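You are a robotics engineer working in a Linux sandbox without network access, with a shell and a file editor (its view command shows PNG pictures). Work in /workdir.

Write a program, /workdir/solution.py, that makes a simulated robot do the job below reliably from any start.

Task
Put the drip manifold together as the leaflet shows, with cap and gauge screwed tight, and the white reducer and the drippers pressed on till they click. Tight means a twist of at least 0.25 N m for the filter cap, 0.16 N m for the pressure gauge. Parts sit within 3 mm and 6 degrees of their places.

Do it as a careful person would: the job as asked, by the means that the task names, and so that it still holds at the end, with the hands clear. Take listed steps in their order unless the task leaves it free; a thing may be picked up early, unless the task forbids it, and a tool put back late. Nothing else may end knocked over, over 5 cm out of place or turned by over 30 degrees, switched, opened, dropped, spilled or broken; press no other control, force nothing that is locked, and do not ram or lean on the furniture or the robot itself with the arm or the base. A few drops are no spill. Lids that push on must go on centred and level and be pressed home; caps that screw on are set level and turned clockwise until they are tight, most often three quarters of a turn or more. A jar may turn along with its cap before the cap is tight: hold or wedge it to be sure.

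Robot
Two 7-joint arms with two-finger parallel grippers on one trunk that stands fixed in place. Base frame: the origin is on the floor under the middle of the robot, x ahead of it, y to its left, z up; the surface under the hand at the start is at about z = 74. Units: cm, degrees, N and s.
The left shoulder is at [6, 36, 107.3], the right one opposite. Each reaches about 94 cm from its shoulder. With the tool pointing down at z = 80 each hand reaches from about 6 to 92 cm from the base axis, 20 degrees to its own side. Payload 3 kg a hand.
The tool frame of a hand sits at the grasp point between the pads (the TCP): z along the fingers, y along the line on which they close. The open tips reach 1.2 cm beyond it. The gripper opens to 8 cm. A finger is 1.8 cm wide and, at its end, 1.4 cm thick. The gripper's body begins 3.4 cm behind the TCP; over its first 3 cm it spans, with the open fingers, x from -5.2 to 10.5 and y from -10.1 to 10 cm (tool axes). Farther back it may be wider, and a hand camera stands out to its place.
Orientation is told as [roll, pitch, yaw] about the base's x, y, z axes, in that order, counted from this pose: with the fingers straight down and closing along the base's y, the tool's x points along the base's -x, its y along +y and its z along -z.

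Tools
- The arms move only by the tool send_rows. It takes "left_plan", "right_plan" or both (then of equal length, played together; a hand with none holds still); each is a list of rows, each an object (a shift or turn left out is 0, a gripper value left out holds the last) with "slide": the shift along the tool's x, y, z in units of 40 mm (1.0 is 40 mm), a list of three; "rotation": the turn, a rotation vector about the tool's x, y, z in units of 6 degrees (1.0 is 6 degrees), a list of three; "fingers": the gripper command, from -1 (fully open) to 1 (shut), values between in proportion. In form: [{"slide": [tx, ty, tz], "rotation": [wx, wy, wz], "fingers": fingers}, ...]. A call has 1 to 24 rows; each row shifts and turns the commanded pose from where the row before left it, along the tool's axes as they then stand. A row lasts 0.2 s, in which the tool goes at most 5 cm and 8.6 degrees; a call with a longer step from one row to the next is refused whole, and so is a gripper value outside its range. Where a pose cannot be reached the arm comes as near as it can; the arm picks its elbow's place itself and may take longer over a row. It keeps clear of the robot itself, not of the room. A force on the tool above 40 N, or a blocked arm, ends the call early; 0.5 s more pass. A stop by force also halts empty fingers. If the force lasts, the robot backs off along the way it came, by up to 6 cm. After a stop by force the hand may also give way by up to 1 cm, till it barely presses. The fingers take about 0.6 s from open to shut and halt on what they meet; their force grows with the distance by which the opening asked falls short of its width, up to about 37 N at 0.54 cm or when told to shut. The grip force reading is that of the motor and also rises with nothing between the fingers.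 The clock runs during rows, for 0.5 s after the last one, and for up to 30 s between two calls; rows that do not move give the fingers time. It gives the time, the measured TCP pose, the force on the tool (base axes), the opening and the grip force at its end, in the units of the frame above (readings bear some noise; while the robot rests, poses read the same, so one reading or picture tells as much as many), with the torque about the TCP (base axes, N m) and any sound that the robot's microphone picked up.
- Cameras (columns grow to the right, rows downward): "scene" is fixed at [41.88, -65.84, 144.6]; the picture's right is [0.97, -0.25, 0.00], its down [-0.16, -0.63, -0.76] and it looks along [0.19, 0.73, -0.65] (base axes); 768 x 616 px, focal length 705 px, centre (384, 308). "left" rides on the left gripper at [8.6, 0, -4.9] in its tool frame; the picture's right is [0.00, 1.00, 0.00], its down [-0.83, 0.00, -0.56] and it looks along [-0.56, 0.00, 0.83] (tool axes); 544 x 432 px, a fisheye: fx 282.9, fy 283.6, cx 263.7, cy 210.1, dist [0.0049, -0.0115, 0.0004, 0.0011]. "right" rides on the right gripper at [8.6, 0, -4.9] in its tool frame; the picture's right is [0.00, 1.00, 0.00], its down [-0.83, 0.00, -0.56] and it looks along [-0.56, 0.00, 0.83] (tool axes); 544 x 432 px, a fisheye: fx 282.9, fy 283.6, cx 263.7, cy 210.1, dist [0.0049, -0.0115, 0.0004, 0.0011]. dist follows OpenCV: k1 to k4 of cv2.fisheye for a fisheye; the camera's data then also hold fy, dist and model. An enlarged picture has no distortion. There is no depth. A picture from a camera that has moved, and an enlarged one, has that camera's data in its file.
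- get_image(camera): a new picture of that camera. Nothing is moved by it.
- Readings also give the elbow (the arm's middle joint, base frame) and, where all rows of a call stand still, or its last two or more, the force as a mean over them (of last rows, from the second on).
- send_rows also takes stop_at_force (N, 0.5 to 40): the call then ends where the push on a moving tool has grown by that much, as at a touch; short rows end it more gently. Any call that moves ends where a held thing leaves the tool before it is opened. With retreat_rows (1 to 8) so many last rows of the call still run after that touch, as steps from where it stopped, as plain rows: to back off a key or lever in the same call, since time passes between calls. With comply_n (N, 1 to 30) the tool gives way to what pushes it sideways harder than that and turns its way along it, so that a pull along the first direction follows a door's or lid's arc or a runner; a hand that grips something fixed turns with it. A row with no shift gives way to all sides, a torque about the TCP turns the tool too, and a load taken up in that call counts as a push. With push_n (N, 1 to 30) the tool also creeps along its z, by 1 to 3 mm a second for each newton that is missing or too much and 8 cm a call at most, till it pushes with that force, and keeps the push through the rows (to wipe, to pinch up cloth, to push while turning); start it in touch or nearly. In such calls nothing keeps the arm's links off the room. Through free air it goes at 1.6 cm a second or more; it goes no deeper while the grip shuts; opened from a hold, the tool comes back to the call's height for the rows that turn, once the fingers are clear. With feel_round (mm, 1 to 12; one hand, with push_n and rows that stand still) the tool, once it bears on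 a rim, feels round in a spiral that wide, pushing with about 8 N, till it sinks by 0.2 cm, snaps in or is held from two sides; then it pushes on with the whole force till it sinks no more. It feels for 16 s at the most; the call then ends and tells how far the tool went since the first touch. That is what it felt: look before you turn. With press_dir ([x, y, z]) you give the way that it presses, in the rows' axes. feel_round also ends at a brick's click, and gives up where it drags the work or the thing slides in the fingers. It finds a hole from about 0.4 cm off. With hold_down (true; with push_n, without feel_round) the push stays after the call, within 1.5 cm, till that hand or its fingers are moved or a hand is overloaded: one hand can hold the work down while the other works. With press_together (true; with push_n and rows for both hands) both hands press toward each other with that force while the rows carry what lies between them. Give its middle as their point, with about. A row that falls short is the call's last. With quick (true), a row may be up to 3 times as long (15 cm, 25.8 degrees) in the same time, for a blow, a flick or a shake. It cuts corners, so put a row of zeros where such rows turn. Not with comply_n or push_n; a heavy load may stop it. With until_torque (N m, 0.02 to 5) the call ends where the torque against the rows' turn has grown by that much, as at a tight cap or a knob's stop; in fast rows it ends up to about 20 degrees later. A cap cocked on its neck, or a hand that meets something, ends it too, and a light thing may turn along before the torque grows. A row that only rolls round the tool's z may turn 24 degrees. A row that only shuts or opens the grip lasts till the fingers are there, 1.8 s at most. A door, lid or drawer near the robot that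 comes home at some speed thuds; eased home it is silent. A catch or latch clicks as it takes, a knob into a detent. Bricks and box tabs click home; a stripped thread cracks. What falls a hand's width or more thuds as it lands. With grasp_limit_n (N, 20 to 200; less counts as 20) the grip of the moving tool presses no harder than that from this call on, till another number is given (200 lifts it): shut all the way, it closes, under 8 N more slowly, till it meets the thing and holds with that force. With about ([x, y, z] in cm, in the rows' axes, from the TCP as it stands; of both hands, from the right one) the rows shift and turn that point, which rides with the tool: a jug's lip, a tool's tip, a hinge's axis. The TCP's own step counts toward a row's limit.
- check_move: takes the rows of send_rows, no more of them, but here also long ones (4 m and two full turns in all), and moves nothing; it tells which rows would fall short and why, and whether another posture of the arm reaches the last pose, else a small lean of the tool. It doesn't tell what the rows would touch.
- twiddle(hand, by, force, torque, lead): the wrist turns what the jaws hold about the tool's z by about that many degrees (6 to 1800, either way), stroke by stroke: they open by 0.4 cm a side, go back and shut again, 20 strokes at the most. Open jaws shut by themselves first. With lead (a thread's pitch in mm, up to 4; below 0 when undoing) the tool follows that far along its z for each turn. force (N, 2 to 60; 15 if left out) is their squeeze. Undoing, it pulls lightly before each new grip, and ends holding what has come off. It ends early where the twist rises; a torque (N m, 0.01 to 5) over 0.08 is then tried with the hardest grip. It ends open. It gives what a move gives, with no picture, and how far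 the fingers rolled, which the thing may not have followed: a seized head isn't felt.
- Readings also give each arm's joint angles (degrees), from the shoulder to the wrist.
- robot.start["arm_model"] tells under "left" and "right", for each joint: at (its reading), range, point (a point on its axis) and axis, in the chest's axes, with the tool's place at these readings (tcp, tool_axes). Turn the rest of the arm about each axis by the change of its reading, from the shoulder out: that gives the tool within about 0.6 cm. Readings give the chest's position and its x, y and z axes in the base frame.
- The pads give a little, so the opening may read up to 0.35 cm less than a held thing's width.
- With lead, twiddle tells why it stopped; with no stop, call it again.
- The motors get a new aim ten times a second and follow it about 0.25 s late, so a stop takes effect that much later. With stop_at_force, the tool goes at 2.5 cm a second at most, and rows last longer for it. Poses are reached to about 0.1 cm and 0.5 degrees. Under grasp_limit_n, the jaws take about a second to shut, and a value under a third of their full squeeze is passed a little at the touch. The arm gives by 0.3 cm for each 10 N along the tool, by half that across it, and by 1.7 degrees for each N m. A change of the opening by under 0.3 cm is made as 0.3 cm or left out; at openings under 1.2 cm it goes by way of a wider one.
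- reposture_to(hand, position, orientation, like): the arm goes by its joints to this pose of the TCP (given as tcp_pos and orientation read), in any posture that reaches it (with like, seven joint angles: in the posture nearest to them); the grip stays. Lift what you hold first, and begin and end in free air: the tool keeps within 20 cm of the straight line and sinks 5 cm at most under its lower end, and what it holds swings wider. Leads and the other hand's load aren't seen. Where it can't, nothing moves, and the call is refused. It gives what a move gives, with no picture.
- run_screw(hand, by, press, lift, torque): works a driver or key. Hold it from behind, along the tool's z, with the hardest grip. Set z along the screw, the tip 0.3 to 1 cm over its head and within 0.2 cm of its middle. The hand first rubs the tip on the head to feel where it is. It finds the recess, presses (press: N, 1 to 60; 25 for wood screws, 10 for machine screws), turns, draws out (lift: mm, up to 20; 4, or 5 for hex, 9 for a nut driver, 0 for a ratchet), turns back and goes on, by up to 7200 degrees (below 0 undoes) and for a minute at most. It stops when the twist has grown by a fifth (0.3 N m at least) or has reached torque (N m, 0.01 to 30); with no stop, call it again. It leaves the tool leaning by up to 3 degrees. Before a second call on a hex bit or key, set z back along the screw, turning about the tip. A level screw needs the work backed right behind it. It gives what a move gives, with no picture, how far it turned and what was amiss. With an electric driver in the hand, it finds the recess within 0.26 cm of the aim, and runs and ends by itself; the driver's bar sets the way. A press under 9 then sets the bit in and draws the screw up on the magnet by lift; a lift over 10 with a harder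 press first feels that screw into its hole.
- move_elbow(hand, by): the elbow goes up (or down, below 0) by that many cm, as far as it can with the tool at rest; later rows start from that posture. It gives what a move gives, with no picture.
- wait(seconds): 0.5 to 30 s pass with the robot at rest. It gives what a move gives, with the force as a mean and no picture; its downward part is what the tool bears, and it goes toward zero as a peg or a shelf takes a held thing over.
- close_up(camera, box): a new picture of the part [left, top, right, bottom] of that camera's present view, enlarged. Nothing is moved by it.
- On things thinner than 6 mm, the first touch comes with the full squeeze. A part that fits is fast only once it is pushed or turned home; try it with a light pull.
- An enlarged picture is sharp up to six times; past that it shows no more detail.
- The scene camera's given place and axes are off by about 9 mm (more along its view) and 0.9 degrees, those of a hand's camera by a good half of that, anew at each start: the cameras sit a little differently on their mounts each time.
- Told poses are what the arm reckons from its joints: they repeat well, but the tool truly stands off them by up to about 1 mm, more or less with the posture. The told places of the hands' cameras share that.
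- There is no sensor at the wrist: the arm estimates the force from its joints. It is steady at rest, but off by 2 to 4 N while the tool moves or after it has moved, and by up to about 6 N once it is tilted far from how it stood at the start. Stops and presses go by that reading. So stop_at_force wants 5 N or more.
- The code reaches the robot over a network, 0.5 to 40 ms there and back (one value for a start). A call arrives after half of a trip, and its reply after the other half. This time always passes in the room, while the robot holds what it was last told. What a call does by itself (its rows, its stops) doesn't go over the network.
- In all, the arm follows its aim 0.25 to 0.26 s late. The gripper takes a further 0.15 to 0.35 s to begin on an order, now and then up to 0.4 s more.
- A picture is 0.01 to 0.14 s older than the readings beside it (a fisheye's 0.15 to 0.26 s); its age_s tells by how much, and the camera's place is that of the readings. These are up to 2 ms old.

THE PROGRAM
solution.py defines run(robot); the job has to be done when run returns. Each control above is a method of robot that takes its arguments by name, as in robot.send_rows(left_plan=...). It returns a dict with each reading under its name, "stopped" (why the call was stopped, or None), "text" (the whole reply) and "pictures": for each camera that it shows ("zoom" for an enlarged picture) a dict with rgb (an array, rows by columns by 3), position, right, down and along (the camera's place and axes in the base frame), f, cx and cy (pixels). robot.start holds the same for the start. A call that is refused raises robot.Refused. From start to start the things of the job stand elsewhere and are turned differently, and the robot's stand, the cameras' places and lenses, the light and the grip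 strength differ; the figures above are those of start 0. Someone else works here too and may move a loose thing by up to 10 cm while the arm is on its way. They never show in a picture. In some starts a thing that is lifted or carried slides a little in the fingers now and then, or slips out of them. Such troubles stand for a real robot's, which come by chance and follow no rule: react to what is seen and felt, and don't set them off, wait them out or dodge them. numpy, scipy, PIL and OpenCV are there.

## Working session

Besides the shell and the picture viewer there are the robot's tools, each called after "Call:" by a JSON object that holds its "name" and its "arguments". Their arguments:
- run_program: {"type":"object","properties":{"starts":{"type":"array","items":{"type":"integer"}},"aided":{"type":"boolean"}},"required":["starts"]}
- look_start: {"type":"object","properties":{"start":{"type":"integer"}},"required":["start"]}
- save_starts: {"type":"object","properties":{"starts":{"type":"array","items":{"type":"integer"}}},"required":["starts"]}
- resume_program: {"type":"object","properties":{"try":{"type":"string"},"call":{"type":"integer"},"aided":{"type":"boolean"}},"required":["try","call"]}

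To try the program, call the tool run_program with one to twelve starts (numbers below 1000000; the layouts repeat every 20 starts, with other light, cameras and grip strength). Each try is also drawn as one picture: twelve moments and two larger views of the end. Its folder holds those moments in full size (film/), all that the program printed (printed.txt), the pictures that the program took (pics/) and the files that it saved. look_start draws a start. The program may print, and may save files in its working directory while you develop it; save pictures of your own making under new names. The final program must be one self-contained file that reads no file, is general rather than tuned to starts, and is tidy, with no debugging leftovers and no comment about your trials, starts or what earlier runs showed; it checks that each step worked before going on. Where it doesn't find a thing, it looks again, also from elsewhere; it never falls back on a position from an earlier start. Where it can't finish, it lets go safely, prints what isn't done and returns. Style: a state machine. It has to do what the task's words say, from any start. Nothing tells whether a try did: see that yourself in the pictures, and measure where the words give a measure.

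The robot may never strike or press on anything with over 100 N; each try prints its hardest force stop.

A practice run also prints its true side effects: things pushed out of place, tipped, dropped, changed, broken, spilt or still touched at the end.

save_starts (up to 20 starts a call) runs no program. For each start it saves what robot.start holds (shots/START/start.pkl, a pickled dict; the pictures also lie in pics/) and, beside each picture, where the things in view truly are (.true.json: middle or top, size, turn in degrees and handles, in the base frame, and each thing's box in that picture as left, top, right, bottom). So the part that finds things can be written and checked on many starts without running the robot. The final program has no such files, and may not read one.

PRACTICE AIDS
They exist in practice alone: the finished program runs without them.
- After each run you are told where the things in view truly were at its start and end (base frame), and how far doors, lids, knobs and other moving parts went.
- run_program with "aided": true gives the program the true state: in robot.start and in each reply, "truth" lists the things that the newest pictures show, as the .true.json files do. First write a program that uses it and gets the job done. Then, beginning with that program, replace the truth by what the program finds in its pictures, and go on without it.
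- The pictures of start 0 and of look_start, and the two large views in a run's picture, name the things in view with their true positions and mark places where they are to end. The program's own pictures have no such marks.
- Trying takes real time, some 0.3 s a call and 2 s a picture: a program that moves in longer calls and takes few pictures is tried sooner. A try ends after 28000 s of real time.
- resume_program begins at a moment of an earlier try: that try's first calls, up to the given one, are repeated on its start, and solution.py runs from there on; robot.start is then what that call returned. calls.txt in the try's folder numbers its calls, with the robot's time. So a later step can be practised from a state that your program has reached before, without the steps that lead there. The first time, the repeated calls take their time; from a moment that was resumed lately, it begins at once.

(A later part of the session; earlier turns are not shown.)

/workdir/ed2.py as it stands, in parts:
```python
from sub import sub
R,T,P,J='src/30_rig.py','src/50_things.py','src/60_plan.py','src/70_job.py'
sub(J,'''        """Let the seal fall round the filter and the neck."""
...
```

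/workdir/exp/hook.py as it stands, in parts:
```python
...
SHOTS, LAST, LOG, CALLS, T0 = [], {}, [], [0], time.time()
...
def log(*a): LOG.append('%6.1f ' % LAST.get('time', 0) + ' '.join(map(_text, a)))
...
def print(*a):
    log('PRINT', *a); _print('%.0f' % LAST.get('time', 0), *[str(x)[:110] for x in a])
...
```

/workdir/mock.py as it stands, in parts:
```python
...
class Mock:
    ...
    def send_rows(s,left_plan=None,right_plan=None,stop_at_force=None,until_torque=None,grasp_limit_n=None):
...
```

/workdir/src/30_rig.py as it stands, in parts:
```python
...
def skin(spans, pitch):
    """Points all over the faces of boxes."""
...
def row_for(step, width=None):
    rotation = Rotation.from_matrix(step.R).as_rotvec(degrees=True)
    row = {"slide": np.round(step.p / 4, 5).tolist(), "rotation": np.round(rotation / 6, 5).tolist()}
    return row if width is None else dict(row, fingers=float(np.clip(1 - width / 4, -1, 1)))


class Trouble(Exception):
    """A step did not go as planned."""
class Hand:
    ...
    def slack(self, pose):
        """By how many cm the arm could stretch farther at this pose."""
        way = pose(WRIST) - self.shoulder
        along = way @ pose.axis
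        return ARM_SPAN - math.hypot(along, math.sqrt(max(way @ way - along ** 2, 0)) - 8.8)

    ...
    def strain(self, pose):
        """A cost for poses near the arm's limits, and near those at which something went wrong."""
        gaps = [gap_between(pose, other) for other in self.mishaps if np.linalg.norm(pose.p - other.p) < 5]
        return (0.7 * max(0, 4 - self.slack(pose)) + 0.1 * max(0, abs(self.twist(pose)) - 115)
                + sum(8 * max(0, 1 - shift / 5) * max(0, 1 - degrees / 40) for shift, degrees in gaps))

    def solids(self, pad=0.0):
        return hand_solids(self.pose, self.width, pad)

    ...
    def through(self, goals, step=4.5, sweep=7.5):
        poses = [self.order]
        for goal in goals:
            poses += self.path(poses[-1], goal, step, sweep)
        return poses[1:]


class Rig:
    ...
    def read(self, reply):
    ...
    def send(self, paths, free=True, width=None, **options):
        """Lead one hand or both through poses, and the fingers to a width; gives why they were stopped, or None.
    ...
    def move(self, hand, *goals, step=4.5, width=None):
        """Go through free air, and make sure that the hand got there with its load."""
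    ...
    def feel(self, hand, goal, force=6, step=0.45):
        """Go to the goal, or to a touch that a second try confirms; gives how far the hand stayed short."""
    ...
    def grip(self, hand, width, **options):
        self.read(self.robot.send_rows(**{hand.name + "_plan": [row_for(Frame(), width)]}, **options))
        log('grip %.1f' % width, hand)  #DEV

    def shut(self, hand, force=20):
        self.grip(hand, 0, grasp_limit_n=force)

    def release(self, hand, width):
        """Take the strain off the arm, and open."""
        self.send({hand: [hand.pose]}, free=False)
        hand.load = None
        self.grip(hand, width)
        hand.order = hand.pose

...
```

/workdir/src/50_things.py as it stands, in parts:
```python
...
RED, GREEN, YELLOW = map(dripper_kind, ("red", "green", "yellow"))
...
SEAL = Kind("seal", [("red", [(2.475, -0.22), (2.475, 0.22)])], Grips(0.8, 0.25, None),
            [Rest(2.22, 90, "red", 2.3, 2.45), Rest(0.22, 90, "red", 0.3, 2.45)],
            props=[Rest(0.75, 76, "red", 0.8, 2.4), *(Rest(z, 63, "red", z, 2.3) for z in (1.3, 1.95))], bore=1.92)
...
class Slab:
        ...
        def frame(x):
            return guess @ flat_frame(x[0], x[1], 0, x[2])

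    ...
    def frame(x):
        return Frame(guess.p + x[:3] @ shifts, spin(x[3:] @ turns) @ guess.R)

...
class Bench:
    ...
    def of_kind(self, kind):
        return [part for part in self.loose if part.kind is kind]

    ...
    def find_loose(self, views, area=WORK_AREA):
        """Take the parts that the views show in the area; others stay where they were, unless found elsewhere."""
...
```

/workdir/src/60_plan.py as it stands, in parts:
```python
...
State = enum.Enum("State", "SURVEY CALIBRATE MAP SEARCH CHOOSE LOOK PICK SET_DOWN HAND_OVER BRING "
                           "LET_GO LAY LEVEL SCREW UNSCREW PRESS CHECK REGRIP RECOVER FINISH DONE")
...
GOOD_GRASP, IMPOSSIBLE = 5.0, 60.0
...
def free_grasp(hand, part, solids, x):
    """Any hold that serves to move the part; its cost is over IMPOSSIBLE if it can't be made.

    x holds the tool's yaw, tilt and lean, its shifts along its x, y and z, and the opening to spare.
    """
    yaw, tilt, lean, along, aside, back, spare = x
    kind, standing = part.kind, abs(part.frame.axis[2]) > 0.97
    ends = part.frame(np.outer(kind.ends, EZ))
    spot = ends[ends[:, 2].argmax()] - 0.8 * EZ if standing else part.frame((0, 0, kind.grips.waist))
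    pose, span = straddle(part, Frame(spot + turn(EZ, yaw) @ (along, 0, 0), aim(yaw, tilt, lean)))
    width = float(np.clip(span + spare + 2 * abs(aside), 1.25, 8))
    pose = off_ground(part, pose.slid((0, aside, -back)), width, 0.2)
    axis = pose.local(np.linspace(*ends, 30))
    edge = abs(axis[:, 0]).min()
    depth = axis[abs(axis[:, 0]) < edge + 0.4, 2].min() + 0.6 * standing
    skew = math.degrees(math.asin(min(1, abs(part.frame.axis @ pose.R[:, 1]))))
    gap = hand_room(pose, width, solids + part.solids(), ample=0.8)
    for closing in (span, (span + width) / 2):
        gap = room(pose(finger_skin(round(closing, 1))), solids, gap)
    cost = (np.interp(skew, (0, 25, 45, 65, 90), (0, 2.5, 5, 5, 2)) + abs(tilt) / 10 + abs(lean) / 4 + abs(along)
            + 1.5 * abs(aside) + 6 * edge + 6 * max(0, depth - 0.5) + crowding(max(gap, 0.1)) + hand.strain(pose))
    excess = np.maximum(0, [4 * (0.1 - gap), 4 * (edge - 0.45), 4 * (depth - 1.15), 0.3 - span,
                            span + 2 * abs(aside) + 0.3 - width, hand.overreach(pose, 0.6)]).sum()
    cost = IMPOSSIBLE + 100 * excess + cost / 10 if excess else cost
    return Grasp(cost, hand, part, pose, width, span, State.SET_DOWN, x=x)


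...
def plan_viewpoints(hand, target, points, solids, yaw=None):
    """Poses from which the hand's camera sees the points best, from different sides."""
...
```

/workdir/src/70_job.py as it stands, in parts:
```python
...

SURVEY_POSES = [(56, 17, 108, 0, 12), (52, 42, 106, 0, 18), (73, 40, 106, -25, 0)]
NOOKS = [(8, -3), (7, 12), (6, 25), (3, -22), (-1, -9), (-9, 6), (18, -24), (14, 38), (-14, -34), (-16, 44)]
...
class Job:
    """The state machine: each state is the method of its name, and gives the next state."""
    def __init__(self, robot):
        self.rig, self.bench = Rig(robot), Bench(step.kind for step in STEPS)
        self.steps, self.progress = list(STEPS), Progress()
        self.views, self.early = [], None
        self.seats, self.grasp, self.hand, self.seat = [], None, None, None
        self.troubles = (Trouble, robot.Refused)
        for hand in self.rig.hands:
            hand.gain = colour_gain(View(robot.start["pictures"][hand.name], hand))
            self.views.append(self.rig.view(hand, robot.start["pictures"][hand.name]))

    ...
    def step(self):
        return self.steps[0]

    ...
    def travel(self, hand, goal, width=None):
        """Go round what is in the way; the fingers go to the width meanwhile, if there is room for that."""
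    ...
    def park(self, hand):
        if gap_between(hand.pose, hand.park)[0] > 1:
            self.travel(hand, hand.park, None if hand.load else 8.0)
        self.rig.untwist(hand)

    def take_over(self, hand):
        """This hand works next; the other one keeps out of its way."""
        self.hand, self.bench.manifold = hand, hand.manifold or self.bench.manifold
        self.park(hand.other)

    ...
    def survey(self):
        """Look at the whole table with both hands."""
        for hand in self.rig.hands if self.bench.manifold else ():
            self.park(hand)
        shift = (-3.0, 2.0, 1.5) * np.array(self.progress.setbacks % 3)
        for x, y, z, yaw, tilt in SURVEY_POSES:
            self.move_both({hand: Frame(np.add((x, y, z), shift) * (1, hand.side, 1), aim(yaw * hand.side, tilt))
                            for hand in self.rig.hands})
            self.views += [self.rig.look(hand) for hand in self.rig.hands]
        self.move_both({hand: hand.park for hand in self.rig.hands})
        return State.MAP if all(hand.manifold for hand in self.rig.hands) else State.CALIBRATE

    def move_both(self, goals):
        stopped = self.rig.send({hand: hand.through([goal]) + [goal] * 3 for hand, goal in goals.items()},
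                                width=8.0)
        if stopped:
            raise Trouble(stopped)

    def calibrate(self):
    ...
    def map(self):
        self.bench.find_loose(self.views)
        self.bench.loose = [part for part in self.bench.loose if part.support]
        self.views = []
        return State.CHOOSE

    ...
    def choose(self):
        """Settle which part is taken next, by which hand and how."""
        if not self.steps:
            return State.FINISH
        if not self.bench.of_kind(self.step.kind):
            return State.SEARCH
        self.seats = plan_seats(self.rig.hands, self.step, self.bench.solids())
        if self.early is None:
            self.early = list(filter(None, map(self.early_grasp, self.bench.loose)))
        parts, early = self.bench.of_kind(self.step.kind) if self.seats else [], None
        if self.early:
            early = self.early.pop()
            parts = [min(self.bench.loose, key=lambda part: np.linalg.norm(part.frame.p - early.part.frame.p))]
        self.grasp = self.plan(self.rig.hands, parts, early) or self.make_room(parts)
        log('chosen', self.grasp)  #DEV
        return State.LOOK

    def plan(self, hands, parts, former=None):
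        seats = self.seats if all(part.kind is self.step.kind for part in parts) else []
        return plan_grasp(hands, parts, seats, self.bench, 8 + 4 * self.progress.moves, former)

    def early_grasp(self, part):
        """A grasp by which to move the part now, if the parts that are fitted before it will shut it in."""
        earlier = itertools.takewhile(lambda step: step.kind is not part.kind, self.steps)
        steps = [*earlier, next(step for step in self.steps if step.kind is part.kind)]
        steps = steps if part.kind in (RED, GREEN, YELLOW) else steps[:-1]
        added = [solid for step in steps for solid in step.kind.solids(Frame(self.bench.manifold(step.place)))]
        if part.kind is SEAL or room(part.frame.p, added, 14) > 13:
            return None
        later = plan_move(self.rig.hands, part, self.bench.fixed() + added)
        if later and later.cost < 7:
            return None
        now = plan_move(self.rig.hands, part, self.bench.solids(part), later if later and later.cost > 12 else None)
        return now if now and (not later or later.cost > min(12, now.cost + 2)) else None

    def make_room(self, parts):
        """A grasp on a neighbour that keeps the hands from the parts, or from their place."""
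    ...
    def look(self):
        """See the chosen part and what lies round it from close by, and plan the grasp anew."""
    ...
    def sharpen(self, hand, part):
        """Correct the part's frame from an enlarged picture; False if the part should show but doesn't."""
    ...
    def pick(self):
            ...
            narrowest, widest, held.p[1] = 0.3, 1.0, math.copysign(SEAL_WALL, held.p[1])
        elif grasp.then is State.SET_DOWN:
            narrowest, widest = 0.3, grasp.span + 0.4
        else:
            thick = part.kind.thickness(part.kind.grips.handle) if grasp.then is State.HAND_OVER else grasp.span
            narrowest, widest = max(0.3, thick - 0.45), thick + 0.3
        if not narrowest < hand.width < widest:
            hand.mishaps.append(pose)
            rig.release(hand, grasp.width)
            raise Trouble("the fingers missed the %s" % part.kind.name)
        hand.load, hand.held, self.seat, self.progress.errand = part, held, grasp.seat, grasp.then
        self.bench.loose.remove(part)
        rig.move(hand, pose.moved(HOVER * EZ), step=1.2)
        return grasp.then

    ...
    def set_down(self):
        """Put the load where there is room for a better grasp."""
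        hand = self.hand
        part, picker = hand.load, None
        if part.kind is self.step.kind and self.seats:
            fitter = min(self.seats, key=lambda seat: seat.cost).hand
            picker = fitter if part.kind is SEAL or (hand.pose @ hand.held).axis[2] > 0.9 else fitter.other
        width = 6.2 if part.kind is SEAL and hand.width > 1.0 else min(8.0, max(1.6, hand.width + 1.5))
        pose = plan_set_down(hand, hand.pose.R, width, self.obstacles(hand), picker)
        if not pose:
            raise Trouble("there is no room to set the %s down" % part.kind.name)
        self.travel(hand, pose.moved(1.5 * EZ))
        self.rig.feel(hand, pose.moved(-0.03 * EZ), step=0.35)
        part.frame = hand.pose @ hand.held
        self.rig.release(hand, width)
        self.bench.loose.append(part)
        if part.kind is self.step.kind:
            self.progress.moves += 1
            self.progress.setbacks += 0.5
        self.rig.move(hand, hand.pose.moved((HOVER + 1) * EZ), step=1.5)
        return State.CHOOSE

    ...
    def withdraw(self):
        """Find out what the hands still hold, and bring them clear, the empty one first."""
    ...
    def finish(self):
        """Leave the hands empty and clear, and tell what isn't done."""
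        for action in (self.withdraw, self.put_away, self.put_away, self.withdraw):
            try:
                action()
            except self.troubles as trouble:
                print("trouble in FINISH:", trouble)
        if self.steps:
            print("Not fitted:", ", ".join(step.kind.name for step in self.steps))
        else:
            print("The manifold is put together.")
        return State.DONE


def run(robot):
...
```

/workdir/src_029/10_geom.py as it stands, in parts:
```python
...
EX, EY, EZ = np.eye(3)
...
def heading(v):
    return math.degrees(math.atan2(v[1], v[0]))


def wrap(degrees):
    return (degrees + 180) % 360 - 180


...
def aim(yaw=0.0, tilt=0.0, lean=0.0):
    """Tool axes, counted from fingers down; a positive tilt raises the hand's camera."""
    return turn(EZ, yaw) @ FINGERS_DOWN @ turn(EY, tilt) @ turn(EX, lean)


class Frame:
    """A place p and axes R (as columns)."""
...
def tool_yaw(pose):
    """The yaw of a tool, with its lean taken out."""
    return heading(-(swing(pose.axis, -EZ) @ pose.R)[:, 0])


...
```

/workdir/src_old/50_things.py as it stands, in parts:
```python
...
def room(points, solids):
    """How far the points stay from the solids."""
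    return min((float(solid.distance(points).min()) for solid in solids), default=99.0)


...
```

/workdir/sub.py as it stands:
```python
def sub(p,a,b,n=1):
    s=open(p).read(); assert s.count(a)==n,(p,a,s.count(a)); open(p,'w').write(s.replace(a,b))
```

View /workdir/v/a.png

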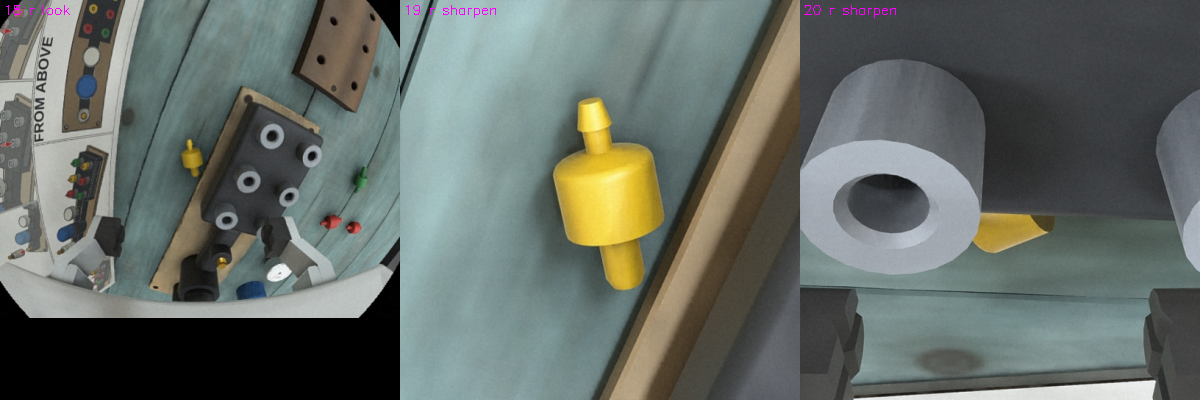

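```bash
cd /workdir && cat > ed3.py <<'EOF'
from sub import sub
R,T,P,J='src/30_rig.py','src/50_things.py','src/60_plan.py','src/70_job.py'
sub(J,'''        if self.early is None:
            self.early = list(filter(None, map(self.early_grasp, self.bench.loose)))
        parts, early = self.bench.of_kind(self.step.kind) if self.seats else [], None
        if self.early:
            early = self.early.pop()
            parts = [min(self.bench.loose, key=lambda part: np.linalg.norm(part.frame.p - early.part.frame.p))]
        self.grasp = self.plan(self.rig.hands, parts, early) or self.make_room(parts)
''','''        parts = self.bench.of_kind(self.step.kind) if self.seats else []
        early = next(filter(None, map(self.early_grasp, self.bench.loose)), None)
        self.grasp = early or self.plan(self.rig.hands, parts) or self.make_room(parts)
''')
sub(J,'''        """A grasp by which to move the part now, if the parts that are fitted before it will shut it in."""
        earlier = itertools.takewhile(lambda step: step.kind is not part.kind, self.steps)
        steps = [*earlier, next(step for step in self.steps if step.kind is part.kind)]
        steps = steps if part.kind in (RED, GREEN, YELLOW) else steps[:-1]
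        added = [solid for step in steps for solid in step.kind.solids(Frame(self.bench.manifold(step.place)))]
        if part.kind is SEAL or room(part.frame.p, added, 14) > 13:
            return None
''','''        """A grasp by which to move the part now, if the parts that may be fitted before it would shut it in."""
        steps = self.steps[:max(i for i, step in enumerate(self.steps) if step.kind is part.kind)]
        added = [solid for step in steps for solid in step.kind.solids(Frame(self.bench.manifold(step.place)))]
        judged = any(np.linalg.norm(part.frame.p - spot) < 1.0 for spot in self.judged)
        if judged or part.kind is SEAL or room(part.frame.p, added, 14) > 13:
            return None
        self.judged.append(part.frame.p)
''')
sub(J,'self.views, self.early = [], None','self.views, self.judged = [], []')
sub(J,'''        if part.kind is self.step.kind:
            self.progress.moves += 1
            self.progress.setbacks += 0.5
''','''        self.progress.moves += part.kind is self.step.kind
        self.progress.setbacks += 0.5
''')
sub(J,'''            rig.release(hand, grasp.width)
            raise Trouble("the fingers missed''','''            rig.release(hand, grasp.width)
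            self.bench.astray = True
            raise Trouble("the fingers missed''')
sub(J,'''        for x, y, z, yaw, tilt in SURVEY_POSES:
            self.move_both({hand: Frame(np.add((x, y, z), shift) * (1, hand.side, 1), aim(yaw * hand.side, tilt))
                            for hand in self.rig.hands})
            self.views += [self.rig.look(hand) for hand in self.rig.hands]
        self.move_both({hand: hand.park for hand in self.rig.hands})
        return State.MAP if all(hand.manifold for hand in self.rig.hands) else State.CALIBRATE

    def move_both(self, goals):
        stopped = self.rig.send({hand: hand.through([goal]) + [goal] * 3 for hand, goal in goals.items()},
                                width=8.0)
        if stopped:
            raise Trouble(stopped)
''','''        for place, yaw, tilt in SURVEY_POSES:
            self.move_both(place + shift, yaw, tilt)
            self.views += [self.rig.look(hand) for hand in self.rig.hands]
        self.move_both(self.rig.left.park.p)
        return State.MAP if all(hand.manifold for hand in self.rig.hands) else State.CALIBRATE

    def move_both(self, place, yaw=0.0, tilt=0.0):
        """High over the table, bring the left hand to this pose and the right one to its mirror image."""
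        goals = {hand: Frame(np.multiply(place, (1, hand.side, 1)), aim(yaw * hand.side, tilt)) for hand in self.rig.hands}
        stopped = self.rig.send({hand: hand.through([goal]) + [goal] * 3 for hand, goal in goals.items()}, width=8.0)
        if stopped:
            raise Trouble(stopped)
''')
sub(J,'SURVEY_POSES = [(56, 17, 108, 0, 12), (52, 42, 106, 0, 18), (73, 40, 106, -25, 0)]','SURVEY_POSES = [((56, 17, 108), 0, 12), ((52, 42, 106), 0, 18), ((73, 40, 106), -25, 0)]')
sub(J,'''        else:
            print("The manifold is put together.")
''','''        else:
            print("The manifold is put together.")
            self.move_both((50, 19, 107), 0, 15)
''')
EOF
python3 ed3.py; cat > exp/q5.py <<'EOF'
def drive(job,state,until=(State.DONE,),limit=5):
    while state not in until and state is not State.DONE:
        try:
            log('==',state.name,job.step.kind.name if job.steps else '')
            state=getattr(job,state.name.lower())()
        except job.troubles as trouble:
            print("trouble in %s: %s"%(state.name,trouble)); job.progress.setbacks+=1; state=State.RECOVER
        if job.progress.setbacks>limit and state is not State.DONE: state=State.FINISH
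    return state
def run(robot):
    job = Job(robot); drive(job, State.SURVEY, (State.CHOOSE,))
    rig, bench = job.rig, job.bench
    rng = np.random.default_rng(int(abs(bench.manifold.p[1] * 1000)))
    hand = rig.right; job.take_over(hand)
    def score(p): return room(p.frame.p, bench.solids(p), 14) - max(0, 12 - hand.slack(Frame(p.frame.p, aim()))) - max(0, p.frame.p[1] + 5) - max(0, 50 - p.frame.p[0])
    trials = [(skew, aside, slow) for skew, aside in ((30, 0), (45, 0), (57, 0), (68, 0), (80, 0), (90, 0), (90, 1.2), (0, 1.5), (20, 1.2), (40, 0.8), (50, 0), (62, 0)) for slow in (0, 1)]
    for skew, aside, slow in trials:
      try:
        part = max((p for p in bench.loose if p.kind in (RED, GREEN, YELLOW)), key=score)
        pose = next(plan_viewpoints(hand, part.frame.p, part.frame(part.kind.skin[::7]), bench.solids(part)))
        job.travel(hand, pose, 8.0)
        bench.find_loose([rig.look(hand)], (part.frame.p[:2], (14, 14)))
        found = [p for p in bench.of_kind(part.kind) if p.support]
        if not found: print('lost'); continue
        new = min(found, key=lambda p: np.linalg.norm(p.frame.p - part.frame.p))
        moved = np.linalg.norm(new.frame.p - part.frame.p); part = new
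        job.sharpen(hand, part)
        options = [free_grasp(hand, part, bench.solids(part), (heading(part.frame.axis) + flip + s * skew, 0, 0, 0, t * aside, 0, 1.4)) for flip in (0, 180) for s in (1, -1) for t in (1, -1)]
        options = [g for g in options if g.cost < IMPOSSIBLE]
        if not options: print('none', skew, aside); continue
        g = min(options, key=lambda g: abs(wrap(tool_yaw(g.pose) - tool_yaw(hand.pose))) / 50 + hand.strain(g.pose) + rng.uniform(0, 2))
        job.travel(hand, g.pose.moved(2.9 * EZ), g.width)
        rig.feel(hand, g.pose, force=7, step=0.5)
        t0 = LAST['time']
        if slow:
            ws = np.arange(hand.width - 0.3, 1.6, -0.3)[:24]
            rows = [row_for(Frame((0, 0, 0.004 * (-1) ** i)), w) for i, w in enumerate(ws)]
            rig.read(robot.send_rows(right_plan=rows, grasp_limit_n=20))
        t1 = LAST['time']; w1 = hand.width
        rig.shut(hand); w2 = hand.width
        rig.move(hand, g.pose.moved(1.5 * EZ), step=1.2); w3 = hand.width
        print('TRIAL (prev moved %.1f) skew %d aside %.1f slow %d (%.1fs) w %.2f %.2f %.2f' % (moved, skew, aside, slow, t1 - t0, w1, w2, w3))
        rig.move(hand, g.pose, step=0.8); rig.grip(hand, min(8, max(w3, 2) + 1.5))
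        rig.move(hand, g.pose.moved(4 * EZ), step=1.5)
      except job.troubles as t:
        print('trouble', t); job.withdraw()
    job.withdraw()
EOF
python3 build.py exp/q5.py
```

```text
2116 lines
```

Call:
{"name": "run_program", "arguments": {"starts": [263,204,208,209]}}

```text
start 263: the program ran to its end; ended at 501 s after 281 calls; force stops 0; side effects: none; picture: runs/032_start263/film.png
truly, at the start (base frame, cm): mesh filter middle [71.5, 26.7, 77.0], turned 91.0 degrees; rubber seal middle [63.0, 22.2, 76.2], turned -90.0 degrees; filter cap middle [51.6, 8.6, 75.9], turned 155.0 degrees; pressure gauge middle [55.8, 26.9, 75.6], turned -53.0 degrees; pressure reducer middle [83.6, 21.2, 75.5], turned -21.0 degrees; dripper middle [55.9, -4.4, 75.0], turned 6.0 degrees; dripper middle [68.3, -21.8, 75.0], turned 78.0 degrees; dripper middle [81.5, -31.0, 75.0], turned 52.0 degrees; dripper middle [64.2, -24.7, 75.0], turned -83.0 degrees; dripper middle [90.9, -39.6, 75.0], turned -94.0 degrees; dripper middle [59.2, -35.5, 75.0], turned 115.0 degrees
truly, at the end (base frame, cm): mesh filter middle [71.5, 26.7, 77.0], turned 91.0 degrees; rubber seal middle [63.0, 22.2, 76.2], turned -90.0 degrees; filter cap middle [51.6, 8.6, 75.9], turned 155.0 degrees; pressure gauge middle [55.8, 26.9, 75.6], turned -53.0 degrees; pressure reducer middle [83.6, 21.2, 75.5], turned -21.0 degrees; dripper middle [58.7, -7.3, 75.0], turned 153.0 degrees; dripper middle [68.3, -21.8, 75.0], turned 78.0 degrees; dripper middle [81.5, -31.0, 75.0], turned 52.0 degrees; dripper middle [64.2, -24.7, 75.0], turned -83.0 degrees; dripper middle [90.9, -39.6, 75.0], turned -94.0 degrees; dripper middle [59.2, -35.5, 75.0], turned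 115.0 degrees
69 TRIAL (prev moved 0.0) skew 30 aside 0.0 slow 0 (0.0s) w 3.84 2.34 2.34
88 TRIAL (prev moved 0.2) skew 30 aside 0.0 slow 1 (1.8s) w 2.34 2.34 2.34
104 TRIAL (prev moved 0.1) skew 45 aside 0.0 slow 0 (0.0s) w 4.10 2.34 2.34
122 TRIAL (prev moved 0.5) skew 45 aside 0.0 slow 1 (2.5s) w 2.32 2.32 2.32
138 TRIAL (prev moved 0.1) skew 57 aside 0.0 slow 0 (0.0s) w 5.08 2.36 2.36
157 TRIAL (prev moved 0.2) skew 57 aside 0.0 slow 1 (3.5s) w 2.34 2.34 2.34
173 TRIAL (prev moved 0.2) skew 68 aside 0.0 slow 0 (0.0s) w 5.30 3.68 3.68
192 TRIAL (prev moved 0.0) skew 68 aside 0.0 slow 1 (3.1s) w 3.70 3.70 3.70
210 TRIAL (prev moved 0.1) skew 80 aside 0.0 slow 0 (0.0s) w 5.30 3.80 3.80
230 TRIAL (prev moved 0.1) skew 80 aside 0.0 slow 1 (2.9s) w 3.82 3.82 3.82
248 TRIAL (prev moved 0.1) skew 90 aside 0.0 slow 0 (0.0s) w 5.28 3.80 3.80
268 TRIAL (prev moved 0.0) skew 90 aside 0.0 slow 1 (3.3s) w 3.82 3.82 3.82
289 TRIAL (prev moved 0.2) skew 90 aside 1.2 slow 0 (0.0s) w 7.70 3.68 3.68
312 TRIAL (prev moved 1.7) skew 90 aside 1.2 slow 1 (4.8s) w 3.82 3.82 3.82
330 TRIAL (prev moved 1.1) skew 0 aside 1.5 slow 0 (0.0s) w 6.40 1.88 1.88
349 TRIAL (prev moved 1.7) skew 0 aside 1.5 slow 1 (3.5s) w 1.96 1.88 1.88
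365 TRIAL (prev moved 1.6) skew 20 aside 1.2 slow 0 (0.0s) w 6.20 1.88 1.86
384 TRIAL (prev moved 1.2) skew 20 aside 1.2 slow 1 (3.9s) w 1.90 1.90 1.90
400 TRIAL (prev moved 1.4) skew 40 aside 0.8 slow 0 (0.0s) w 5.56 2.36 2.36
419 TRIAL (prev moved 0.7) skew 40 aside 0.8 slow 1 (3.1s) w 2.00 2.00 2.00
436 TRIAL (prev moved 1.4) skew 50 aside 0.0 slow 0 (0.0s) w 4.30 2.36 2.36
454 TRIAL (prev moved 0.1) skew 50 aside 0.0 slow 1 (2.3s) w 2.36 2.36 2.36
471 TRIAL (prev moved 0.3) skew 62 aside 0.0 slow 0 (0.0s) w 5.16 2.36 2.36
491 TRIAL (prev moved 0.1) skew 62 aside 0.0 slow 1 (3.3s) w 2.20 2.20 2.20
robot 501 s, real 1054 s, cpu 34 s, 66 pics

start 204: the program ran to its end; ended at 509 s after 281 calls; force stops 0; side effects: none; picture: runs/032_start204/film.png
truly, at the start (base frame, cm): mesh filter middle [81.7, 11.3, 77.0], turned -176.0 degrees; rubber seal middle [63.0, 32.2, 76.2], turned -90.0 degrees; filter cap middle [54.8, 41.0, 75.9], turned -104.0 degrees; pressure gauge middle [62.2, 0.2, 75.6], turned 63.0 degrees; pressure reducer middle [55.9, 19.2, 75.5], turned -8.0 degrees; dripper middle [66.4, 10.9, 75.0], turned -35.0 degrees; dripper middle [50.6, 12.4, 75.0], turned -179.0 degrees; dripper middle [50.6, -20.3, 75.0], turned -24.0 degrees; dripper middle [79.6, -20.6, 75.0], turned 20.0 degrees; dripper middle [56.6, -9.9, 75.0], turned 176.0 degrees; dripper middle [75.7, -31.0, 75.0], turned -91.0 degrees
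truly, at the end (base frame, cm): mesh filter middle [81.7, 11.3, 77.0], turned -176.0 degrees; rubber seal middle [63.0, 32.2, 76.2], turned -90.0 degrees; filter cap middle [54.8, 41.0, 75.9], turned -104.0 degrees; pressure gauge middle [62.2, 0.2, 75.6], turned 63.0 degrees; pressure reducer middle [55.9, 19.2, 75.5], turned -8.0 degrees; dripper middle [66.4, 10.9, 75.0], turned -35.0 degrees; dripper middle [50.6, 12.4, 75.0], turned -179.0 degrees; dripper middle [48.4, -18.8, 75.0], turned 115.0 degrees; dripper middle [79.6, -20.6, 75.0], turned 20.0 degrees; dripper middle [56.2, -9.4, 75.0], turned 130.0 degrees; dripper middle [75.7, -31.0, 75.0], turned -91.0 degrees
70 TRIAL (prev moved 0.0) skew 30 aside 0.0 slow 0 (0.0s) w 3.81 2.33 2.33
87 TRIAL (prev moved 0.2) skew 30 aside 0.0 slow 1 (2.8s) w 2.33 2.33 2.33
103 TRIAL (prev moved 0.1) skew 45 aside 0.0 slow 0 (0.0s) w 4.22 2.37 2.37
121 TRIAL (prev moved 0.1) skew 45 aside 0.0 slow 1 (2.8s) w 2.37 2.37 2.37
137 TRIAL (prev moved 0.1) skew 57 aside 0.0 slow 0 (0.0s) w 5.03 2.81 2.81
156 TRIAL (prev moved 0.6) skew 57 aside 0.0 slow 1 (2.9s) w 2.85 2.85 2.85
174 TRIAL (prev moved 0.4) skew 68 aside 0.0 slow 0 (0.0s) w 5.25 3.70 3.70
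194 TRIAL (prev moved 0.1) skew 68 aside 0.0 slow 1 (3.1s) w 3.70 3.70 3.70
212 TRIAL (prev moved 0.1) skew 80 aside 0.0 slow 0 (0.0s) w 5.29 3.81 3.81
233 TRIAL (prev moved 0.1) skew 80 aside 0.0 slow 1 (3.1s) w 3.81 3.81 3.81
252 TRIAL (prev moved 0.1) skew 90 aside 0.0 slow 0 (0.0s) w 5.29 3.85 3.85
274 TRIAL (prev moved 0.0) skew 90 aside 0.0 slow 1 (3.4s) w 3.85 3.85 3.85
294 TRIAL (prev moved 0.1) skew 90 aside 1.2 slow 0 (0.0s) w 7.70 3.81 3.81
317 TRIAL (prev moved 1.3) skew 90 aside 1.2 slow 1 (4.7s) w 3.85 3.85 3.85
335 TRIAL (prev moved 1.2) skew 0 aside 1.5 slow 0 (0.0s) w 6.29 1.89 1.89
354 TRIAL (prev moved 1.6) skew 0 aside 1.5 slow 1 (4.4s) w 1.89 1.89 1.89
371 TRIAL (prev moved 1.6) skew 20 aside 1.2 slow 0 (0.0s) w 6.18 2.11 2.11
390 TRIAL (prev moved 1.2) skew 20 aside 1.2 slow 1 (4.4s) w 2.07 2.07 2.07
407 TRIAL (prev moved 1.2) skew 40 aside 0.8 slow 0 (0.0s) w 5.51 2.33 2.33
427 TRIAL (prev moved 0.1) skew 40 aside 0.8 slow 1 (3.8s) w 2.37 2.37 2.37
444 TRIAL (prev moved 0.8) skew 50 aside 0.0 slow 0 (0.0s) w 4.22 2.33 2.33
462 TRIAL (prev moved 0.4) skew 50 aside 0.0 slow 1 (2.8s) w 2.37 2.37 2.37
479 TRIAL (prev moved 0.2) skew 62 aside 0.0 slow 0 (0.0s) w 5.03 3.59 3.59
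498 TRIAL (prev moved 0.0) skew 62 aside 0.0 slow 1 (3.1s) w 3.55 3.55 3.55
robot 509 s, real 1070 s, cpu 34 s, 66 pics

start 208: the program ran to its end; ended at 412 s after 236 calls; force stops 0; side effects: none; picture: runs/032_start208/film.png
truly, at the start (base frame, cm): mesh filter middle [58.8, -3.4, 77.0], turned -160.0 degrees; rubber seal middle [58.0, 17.2, 76.2], turned -90.0 degrees; filter cap middle [64.8, 25.3, 75.9], turned 88.0 degrees; pressure gauge middle [50.1, 0.0, 75.6], turned -150.0 degrees; pressure reducer middle [71.7, 34.5, 75.5], turned 149.0 degrees; dripper middle [75.3, -34.3, 75.0], turned 70.0 degrees; dripper middle [54.0, -46.2, 75.0], turned 63.0 degrees; dripper middle [59.0, -43.9, 75.0], turned -103.0 degrees; dripper middle [53.4, -9.9, 75.0], turned -157.0 degrees; dripper middle [71.8, -42.1, 75.0], turned 70.0 degrees; dripper middle [75.4, -15.9, 75.1], turned 7.0 degrees; leaflet middle [91.0, -10.3, 87.3], turned -95.0 degrees
truly, at the end (base frame, cm): mesh filter middle [58.8, -3.4, 77.0], turned -160.0 degrees; rubber seal middle [58.0, 17.2, 76.2], turned -90.0 degrees; filter cap middle [64.8, 25.3, 75.9], turned 88.0 degrees; pressure gauge middle [50.1, 0.0, 75.6], turned -150.0 degrees; pressure reducer middle [71.7, 34.5, 75.5], turned 149.0 degrees; dripper middle [75.3, -34.3, 75.0], turned 70.0 degrees; dripper middle [54.0, -46.2, 75.0], turned 63.0 degrees; dripper middle [59.0, -43.9, 75.0], turned -103.0 degrees; dripper middle [54.1, -13.5, 75.0], turned -72.0 degrees; dripper middle [71.8, -42.1, 75.0], turned 70.0 degrees; dripper middle [75.4, -15.9, 75.1], turned 7.0 degrees
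68 TRIAL (prev moved 0.1) skew 30 aside 0.0 slow 0 (0.0s) w 3.84 2.32 2.32
86 TRIAL (prev moved 0.2) skew 30 aside 0.0 slow 1 (2.3s) w 2.32 2.32 2.32
104 TRIAL (prev moved 0.0) skew 45 aside 0.0 slow 0 (0.0s) w 4.08 2.36 2.32
123 TRIAL (prev moved 0.0) skew 45 aside 0.0 slow 1 (2.3s) w 2.36 2.36 2.36
142 TRIAL (prev moved 0.2) skew 57 aside 0.0 slow 0 (0.0s) w 5.20 0.48 0.48
162 TRIAL (prev moved 2.0) skew 57 aside 0.0 slow 1 (2.9s) w 2.28 2.28 2.28
178 TRIAL (prev moved 0.3) skew 68 aside 0.0 slow 0 (0.0s) w 5.28 3.68 3.68
197 TRIAL (prev moved 0.1) skew 68 aside 0.0 slow 1 (3.2s) w 3.68 3.68 3.68
205 none 80 0
207 none 80 0
208 none 90 0
210 none 90 0
212 none 90 1.2
214 none 90 1.2
226 TRIAL (prev moved 0.0) skew 0 aside 1.5 slow 0 (0.0s) w 6.40 1.88 1.88
246 TRIAL (prev moved 1.6) skew 0 aside 1.5 slow 1 (3.8s) w 1.88 1.88 1.88
264 TRIAL (prev moved 1.5) skew 20 aside 1.2 slow 0 (0.0s) w 6.08 1.88 1.88
288 TRIAL (prev moved 1.2) skew 20 aside 1.2 slow 1 (8.7s) w 1.88 1.88 1.88
306 TRIAL (prev moved 1.3) skew 40 aside 0.8 slow 0 (0.0s) w 5.52 2.36 2.36
325 TRIAL (prev moved 0.9) skew 40 aside 0.8 slow 1 (3.2s) w 2.00 2.00 2.00
344 trouble the right arm fell short
364 TRIAL (prev moved 0.4) skew 50 aside 0.0 slow 1 (3.0s) w 2.36 2.36 2.36
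381 TRIAL (prev moved 0.1) skew 62 aside 0.0 slow 0 (0.0s) w 5.20 3.52 3.52
401 TRIAL (prev moved 0.0) skew 62 aside 0.0 slow 1 (3.2s) w 3.56 3.56 3.56
robot 412 s, real 908 s, cpu 35 s, 66 pics

start 209: the program ran to its end; ended at 509 s after 281 calls; force stops 0; side effects: none; picture: runs/032_start209/film.png
truly, at the start (base frame, cm): mesh filter middle [55.7, -11.8, 77.0], turned 122.0 degrees; rubber seal middle [63.0, 17.2, 76.2], turned -90.0 degrees; filter cap middle [83.0, 11.7, 75.9], turned -116.0 degrees; pressure gauge middle [62.5, -10.8, 75.6], turned -176.0 degrees; pressure reducer middle [80.4, 19.1, 75.5], turned 84.0 degrees; dripper middle [52.6, -25.5, 75.0], turned 86.0 degrees; dripper middle [78.7, -31.2, 75.0], turned -13.0 degrees; dripper middle [64.1, -38.2, 75.0], turned -128.0 degrees; dripper middle [66.1, -23.5, 75.0], turned -78.0 degrees; dripper middle [55.8, -29.8, 75.0], turned -89.0 degrees; dripper middle [62.1, -48.5, 75.0], turned -102.0 degrees
truly, at the end (base frame, cm): mesh filter middle [55.7, -11.8, 77.0], turned 122.0 degrees; rubber seal middle [63.0, 17.2, 76.2], turned -90.0 degrees; filter cap middle [83.0, 11.7, 75.9], turned -116.0 degrees; pressure gauge middle [62.5, -10.8, 75.6], turned -176.0 degrees; pressure reducer middle [80.4, 19.1, 75.5], turned 84.0 degrees; dripper middle [52.9, -23.4, 75.0], turned 129.0 degrees; dripper middle [78.7, -31.2, 75.0], turned -13.0 degrees; dripper middle [64.1, -38.2, 75.0], turned -128.0 degrees; dripper middle [66.1, -23.5, 75.0], turned -78.0 degrees; dripper middle [56.0, -27.6, 75.0], turned 80.0 degrees; dripper middle [65.0, -46.8, 75.0], turned -1.0 degrees
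68 TRIAL (prev moved 0.1) skew 30 aside 0.0 slow 0 (0.0s) w 3.82 2.34 2.34
86 TRIAL (prev moved 0.2) skew 30 aside 0.0 slow 1 (2.5s) w 2.34 2.34 2.34
103 TRIAL (prev moved 0.3) skew 45 aside 0.0 slow 0 (0.0s) w 4.18 2.37 2.37
121 TRIAL (prev moved 0.2) skew 45 aside 0.0 slow 1 (2.3s) w 2.37 2.37 2.37
139 TRIAL (prev moved 0.1) skew 57 aside 0.0 slow 0 (0.0s) w 5.09 0.00 0.00
159 TRIAL (prev moved 3.5) skew 57 aside 0.0 slow 1 (2.8s) w 2.37 2.37 2.37
177 TRIAL (prev moved 0.1) skew 68 aside 0.0 slow 0 (0.0s) w 5.30 3.70 3.70
198 TRIAL (prev moved 0.8) skew 68 aside 0.0 slow 1 (3.1s) w 3.70 3.70 3.68
216 TRIAL (prev moved 0.9) skew 80 aside 0.0 slow 0 (0.0s) w 5.26 3.81 3.81
238 TRIAL (prev moved 0.2) skew 80 aside 0.0 slow 1 (3.2s) w 3.82 3.82 3.82
258 TRIAL (prev moved 0.1) skew 90 aside 0.0 slow 0 (0.0s) w 5.30 3.84 3.84
279 TRIAL (prev moved 0.3) skew 90 aside 0.0 slow 1 (3.1s) w 3.82 3.82 3.82
299 TRIAL (prev moved 0.2) skew 90 aside 1.2 slow 0 (0.0s) w 7.70 3.82 3.82
321 TRIAL (prev moved 0.0) skew 90 aside 1.2 slow 1 (4.7s) w 3.82 3.82 3.82
339 TRIAL (prev moved 0.0) skew 0 aside 1.5 slow 0 (0.0s) w 6.40 1.89 1.89
358 TRIAL (prev moved 1.4) skew 0 aside 1.5 slow 1 (3.7s) w 1.87 1.89 1.89
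374 TRIAL (prev moved 1.5) skew 20 aside 1.2 slow 0 (0.0s) w 6.16 1.89 1.89
393 TRIAL (prev moved 1.2) skew 20 aside 1.2 slow 1 (3.5s) w 1.89 1.89 1.89
409 TRIAL (prev moved 1.3) skew 40 aside 0.8 slow 0 (0.0s) w 5.66 2.35 2.35
428 TRIAL (prev moved 0.0) skew 40 aside 0.8 slow 1 (3.7s) w 2.35 2.35 2.35
444 TRIAL (prev moved 0.0) skew 50 aside 0.0 slow 0 (0.0s) w 4.38 2.37 2.37
462 TRIAL (prev moved 0.1) skew 50 aside 0.0 slow 1 (2.5s) w 2.35 2.35 2.35
480 TRIAL (prev moved 0.3) skew 62 aside 0.0 slow 0 (0.0s) w 5.22 2.38 2.35
499 TRIAL (prev moved 0.2) skew 62 aside 0.0 slow 1 (2.9s) w 2.30 2.30 2.30
robot 509 s, real 1063 s, cpu 36 s, 66 pics
```

```bash
cd /workdir && grep -B6 -A3 "PRINT trouble" runs/032_start208/log.txt | grep -v found | cut -c1-200; cat > ed4.py <<'EOF'
from sub import sub
R,T,P,J='src/30_rig.py','src/50_things.py','src/60_plan.py','src/70_job.py'
sub(R,'''    def release(self, hand, width):''','''    def narrow(self, hand):
        """Close slowly, so that a part askew between the fingers doesn't shoot off; rows at rest would wait for them."""
        widths = np.arange(max(hand.width, 1.9) - 0.3, 1.5, -0.3)
        rows = [row_for(Frame(0.004 * (-1) ** i * EZ), width) for i, width in enumerate(widths)]
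        self.read(self.robot.send_rows(**{hand.name + "_plan": rows}, grasp_limit_n=20))

    def release(self, hand, width):''')
sub(J,'''        rig.shut(hand)
        held = (hand.pose if''','''        if grasp.then is State.SET_DOWN and part.kind is not SEAL and hand.width > 2:
            rig.narrow(hand)
        rig.shut(hand)
        held = (hand.pose if''')
sub(R,'np.arange(max(hand.width, 1.9) - 0.3, 1.5, -0.3)','np.arange(hand.width - 0.3, 1.5, -0.3)')
sub(P,'np.interp(skew, (0, 25, 45, 65, 90), (0, 2.5, 5, 5, 2))','np.interp(skew, (0, 25, 45, 57, 70, 90), (0, 2.5, 4, 7, 3.5, 2))')
EOF
python3 ed4.py; python3 build.py
```

```text
 333.3 sharpen 1.00 [ 0.    0.02 -0.01] turn 0.3 [ 54.41 -13.66  74.95] [ 0.57  0.82 -0.  ]
 336.2 move R [ 54.38 -13.55  78.33] y5 t0 F[-0.1 -0.4  1.4] M[-0.02  0.12  0.02] w4.32 J[ 17  28   7 129  -8  23  26]  
 338.7 feel R [ 54.38 -13.62  75.42] y5 t0 F[-0.1  1.4  0.5] M[-0.11  0.15  0.07] w4.32 J[ 17  33   6 128  -9  20  26] short 0.07 
 340.9 grip 0.0 R [ 54.38 -13.62  75.42] y5 t0 F[-0.1  1.5  0.5] M[-0.12  0.14  0.07] w2.24 J[ 17  33   6 128  -9  20  26]
 342.6 move R [ 54.43 -13.51  77.25] y5 t0 F[-1.  -0.4  6.8] M[-0.02 -0.01 -0.15] w0.24 J[ 17  30   7 129  -9  22  26] stopped in row 4 (right hand): the held thing left the tool; the commanded pose i
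 343.7 move R [ 54.46 -13.61  77.25] y5 t0 F[-1.7 -1.1 13.9] M[-0.03  0.02 -0.21] w0.00 J[ 17  30   6 129  -9  22  26]  OFF 0.35 0.2
 343.7 PRINT trouble the right arm fell short
 349.1 move R [ 63.15 -49.97  97.95] y0 t-0 F[0.1 1.3 0.4] M[-0.12  0.14 -0.22] w8.00 J[-12  13  -2 116   1  51 -15]  OFF 0.16 0.3
 352.8 move R [ 54.86 -13.44  86.92] y25 t15 F[-1.8  0.9  0.4] M[-0.21 -0.17  0.14] w8.00 J[ 12  23  13 118  -6  55   4]  
   [pic 60 right look<run<run]
2077 lines
```

Call:
{"name": "run_program", "arguments": {"starts": [304,308,309,312]}}

```text
start 304: the program ran to its end; ended at 919 s after 490 calls; force stops 0; side effects: none; picture: runs/033_start304/film.png
truly, at the start (base frame, cm): mesh filter middle [81.7, 11.3, 77.0], turned -176.0 degrees; rubber seal middle [63.0, 32.2, 76.2], turned -90.0 degrees; filter cap middle [54.8, 41.0, 75.9], turned -104.0 degrees; pressure gauge middle [62.2, 0.2, 75.6], turned 63.0 degrees; pressure reducer middle [55.9, 19.2, 75.5], turned -8.0 degrees; dripper middle [66.4, 10.8, 75.0], turned -35.0 degrees; dripper middle [50.6, 12.4, 75.0], turned -179.0 degrees; dripper middle [50.6, -20.4, 75.0], turned -24.0 degrees; dripper middle [79.6, -20.7, 75.0], turned 20.0 degrees; dripper middle [56.6, -9.9, 75.0], turned 176.0 degrees; dripper middle [75.7, -31.0, 75.0], turned -91.0 degrees
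truly, at the end (base frame, cm): rubber seal middle [74.1, 12.1, 80.6], turned -121.0 degrees; filter cap middle [74.0, 12.0, 82.8], turned -42.0 degrees; pressure gauge middle [74.0, 5.8, 81.0], turned 24.0 degrees; pressure reducer middle [74.0, 18.0, 82.5], turned -140.0 degrees; dripper middle [71.8, -3.8, 80.6], turned 52.0 degrees; dripper middle [76.2, 0.4, 80.6], turned -41.0 degrees; dripper middle [76.2, -8.0, 80.6], turned 37.0 degrees; dripper middle [71.8, 0.4, 80.6], turned -133.0 degrees; dripper middle [76.2, -3.8, 80.6], turned -67.0 degrees; dripper middle [71.8, -8.0, 80.6], turned 41.0 degrees
237 the cap resists with 0.86 N m
379 the gauge resists with 0.39 N m
915 The manifold is put together.
robot 919 s, real 2137 s, cpu 57 s, 93 pics

start 308: the program ran to its end; ended at 1005 s after 527 calls; force stops 0; side effects: none; picture: runs/033_start308/film.png
truly, at the start (base frame, cm): mesh filter middle [58.8, -3.4, 77.0], turned -160.0 degrees; rubber seal middle [58.0, 17.2, 76.2], turned -90.0 degrees; filter cap middle [64.8, 25.3, 75.9], turned 88.0 degrees; pressure gauge middle [50.1, -0.1, 75.6], turned -150.0 degrees; pressure reducer middle [71.7, 34.4, 75.5], turned 149.0 degrees; dripper middle [75.2, -34.3, 75.0], turned 69.0 degrees; dripper middle [54.0, -46.2, 75.0], turned 63.0 degrees; dripper middle [59.0, -43.9, 75.0], turned -103.0 degrees; dripper middle [53.4, -9.9, 75.0], turned -157.0 degrees; dripper middle [71.8, -42.1, 75.0], turned 70.0 degrees; dripper middle [75.4, -16.0, 75.1], turned 7.0 degrees
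truly, at the end (base frame, cm): rubber seal middle [69.0, -3.0, 80.6], turned -136.0 degrees; filter cap middle [69.0, -3.0, 82.8], turned 143.0 degrees; pressure gauge middle [69.0, -9.2, 81.0], turned -27.0 degrees; pressure reducer middle [69.0, 3.0, 82.5], turned -44.0 degrees; dripper middle [66.8, -18.8, 80.6], turned 40.0 degrees; dripper middle [71.2, -14.6, 80.6], turned 50.0 degrees; dripper middle [66.8, -14.6, 80.6], turned 45.0 degrees; dripper middle [71.2, -23.0, 80.6], turned 27.0 degrees; dripper middle [71.2, -18.8, 80.6], turned 25.0 degrees; dripper middle [66.8, -23.0, 80.6], turned 52.0 degrees
241 the cap resists with 0.36 N m
386 the gauge resists with 0.28 N m
1002 The manifold is put together.
robot 1005 s, real 2328 s, cpu 71 s, 99 pics

start 309: the program ran to its end; ended at 1100 s after 592 calls; force stops 0; side effects: none; picture: runs/033_start309/film.png
truly, at the start (base frame, cm): mesh filter middle [55.7, -11.8, 77.0], turned 122.0 degrees; rubber seal middle [63.0, 17.2, 76.2], turned -90.0 degrees; filter cap middle [83.0, 11.7, 75.9], turned -116.0 degrees; pressure gauge middle [62.5, -10.8, 75.6], turned -176.0 degrees; pressure reducer middle [80.4, 19.1, 75.5], turned 84.0 degrees; dripper middle [52.6, -25.5, 75.0], turned 86.0 degrees; dripper middle [78.7, -31.3, 75.0], turned -13.0 degrees; dripper middle [64.0, -38.3, 75.0], turned -128.0 degrees; dripper middle [66.1, -23.5, 75.0], turned -78.0 degrees; dripper middle [55.8, -29.8, 75.0], turned -89.0 degrees; dripper middle [62.1, -48.5, 75.0], turned -102.0 degrees
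truly, at the end (base frame, cm): rubber seal middle [74.1, -3.0, 80.6], turned -50.0 degrees; filter cap middle [74.0, -3.0, 82.8], turned -58.0 degrees; pressure gauge middle [74.0, -9.2, 81.0], turned -39.0 degrees; pressure reducer middle [74.0, 3.0, 82.5], turned -36.0 degrees; dripper middle [76.2, -14.6, 80.6], turned 74.0 degrees; dripper middle [71.8, -18.8, 80.6], turned 27.0 degrees; dripper middle [71.8, -14.6, 80.6], turned -63.0 degrees; dripper middle [76.2, -23.0, 80.6], turned 37.0 degrees; dripper middle [76.2, -18.8, 80.6], turned 24.0 degrees; dripper middle [71.8, -23.0, 80.6], turned 27.0 degrees
352 the cap resists with 0.44 N m
500 the gauge resists with 0.35 N m
1096 The manifold is put together.
robot 1100 s, real 2542 s, cpu 65 s, 106 pics

start 312: the program ran to its end; ended at 903 s after 502 calls; force stops 0; side effects: none; picture: runs/033_start312/film.png
truly, at the start (base frame, cm): mesh filter middle [49.0, 8.8, 77.0], turned -2.0 degrees; rubber seal middle [58.0, 27.2, 76.2], turned -90.0 degrees; filter cap middle [83.3, 29.3, 75.9], turned -96.0 degrees; pressure gauge middle [52.9, 36.8, 75.6], turned -176.0 degrees; pressure reducer middle [64.7, 42.2, 75.5], turned -80.0 degrees; dripper middle [59.7, -9.0, 75.0], turned -154.0 degrees; dripper middle [58.5, -23.9, 75.0], turned 23.0 degrees; dripper middle [47.0, -21.8, 75.0], turned 60.0 degrees; dripper middle [53.9, -34.9, 75.0], turned -96.0 degrees; dripper middle [52.2, -9.6, 75.0], turned -99.0 degrees; dripper middle [82.8, -37.2, 75.0], turned 157.0 degrees; leaflet middle [89.3, -9.5, 87.3], turned -103.0 degrees
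truly, at the end (base frame, cm): rubber seal middle [69.1, 7.1, 80.6], turned -129.0 degrees; filter cap middle [69.0, 7.0, 82.8], turned -39.0 degrees; pressure gauge middle [69.0, 0.8, 81.0], turned 125.0 degrees; pressure reducer middle [69.0, 13.0, 82.5], turned -37.0 degrees; dripper middle [71.2, -4.6, 80.6], turned 61.0 degrees; dripper middle [66.8, -8.8, 80.6], turned 28.0 degrees; dripper middle [71.2, -13.0, 80.6], turned 35.0 degrees; dripper middle [66.8, -4.6, 80.6], turned -57.0 degrees; dripper middle [71.2, -8.8, 80.6], turned 34.0 degrees; dripper middle [66.8, -13.0, 80.6], turned -69.0 degrees
292 the cap resists with 0.37 N m
448 the gauge resists with 0.31 N m
899 The manifold is put together.
robot 903 s, real 2169 s, cpu 41 s, 86 pics
```

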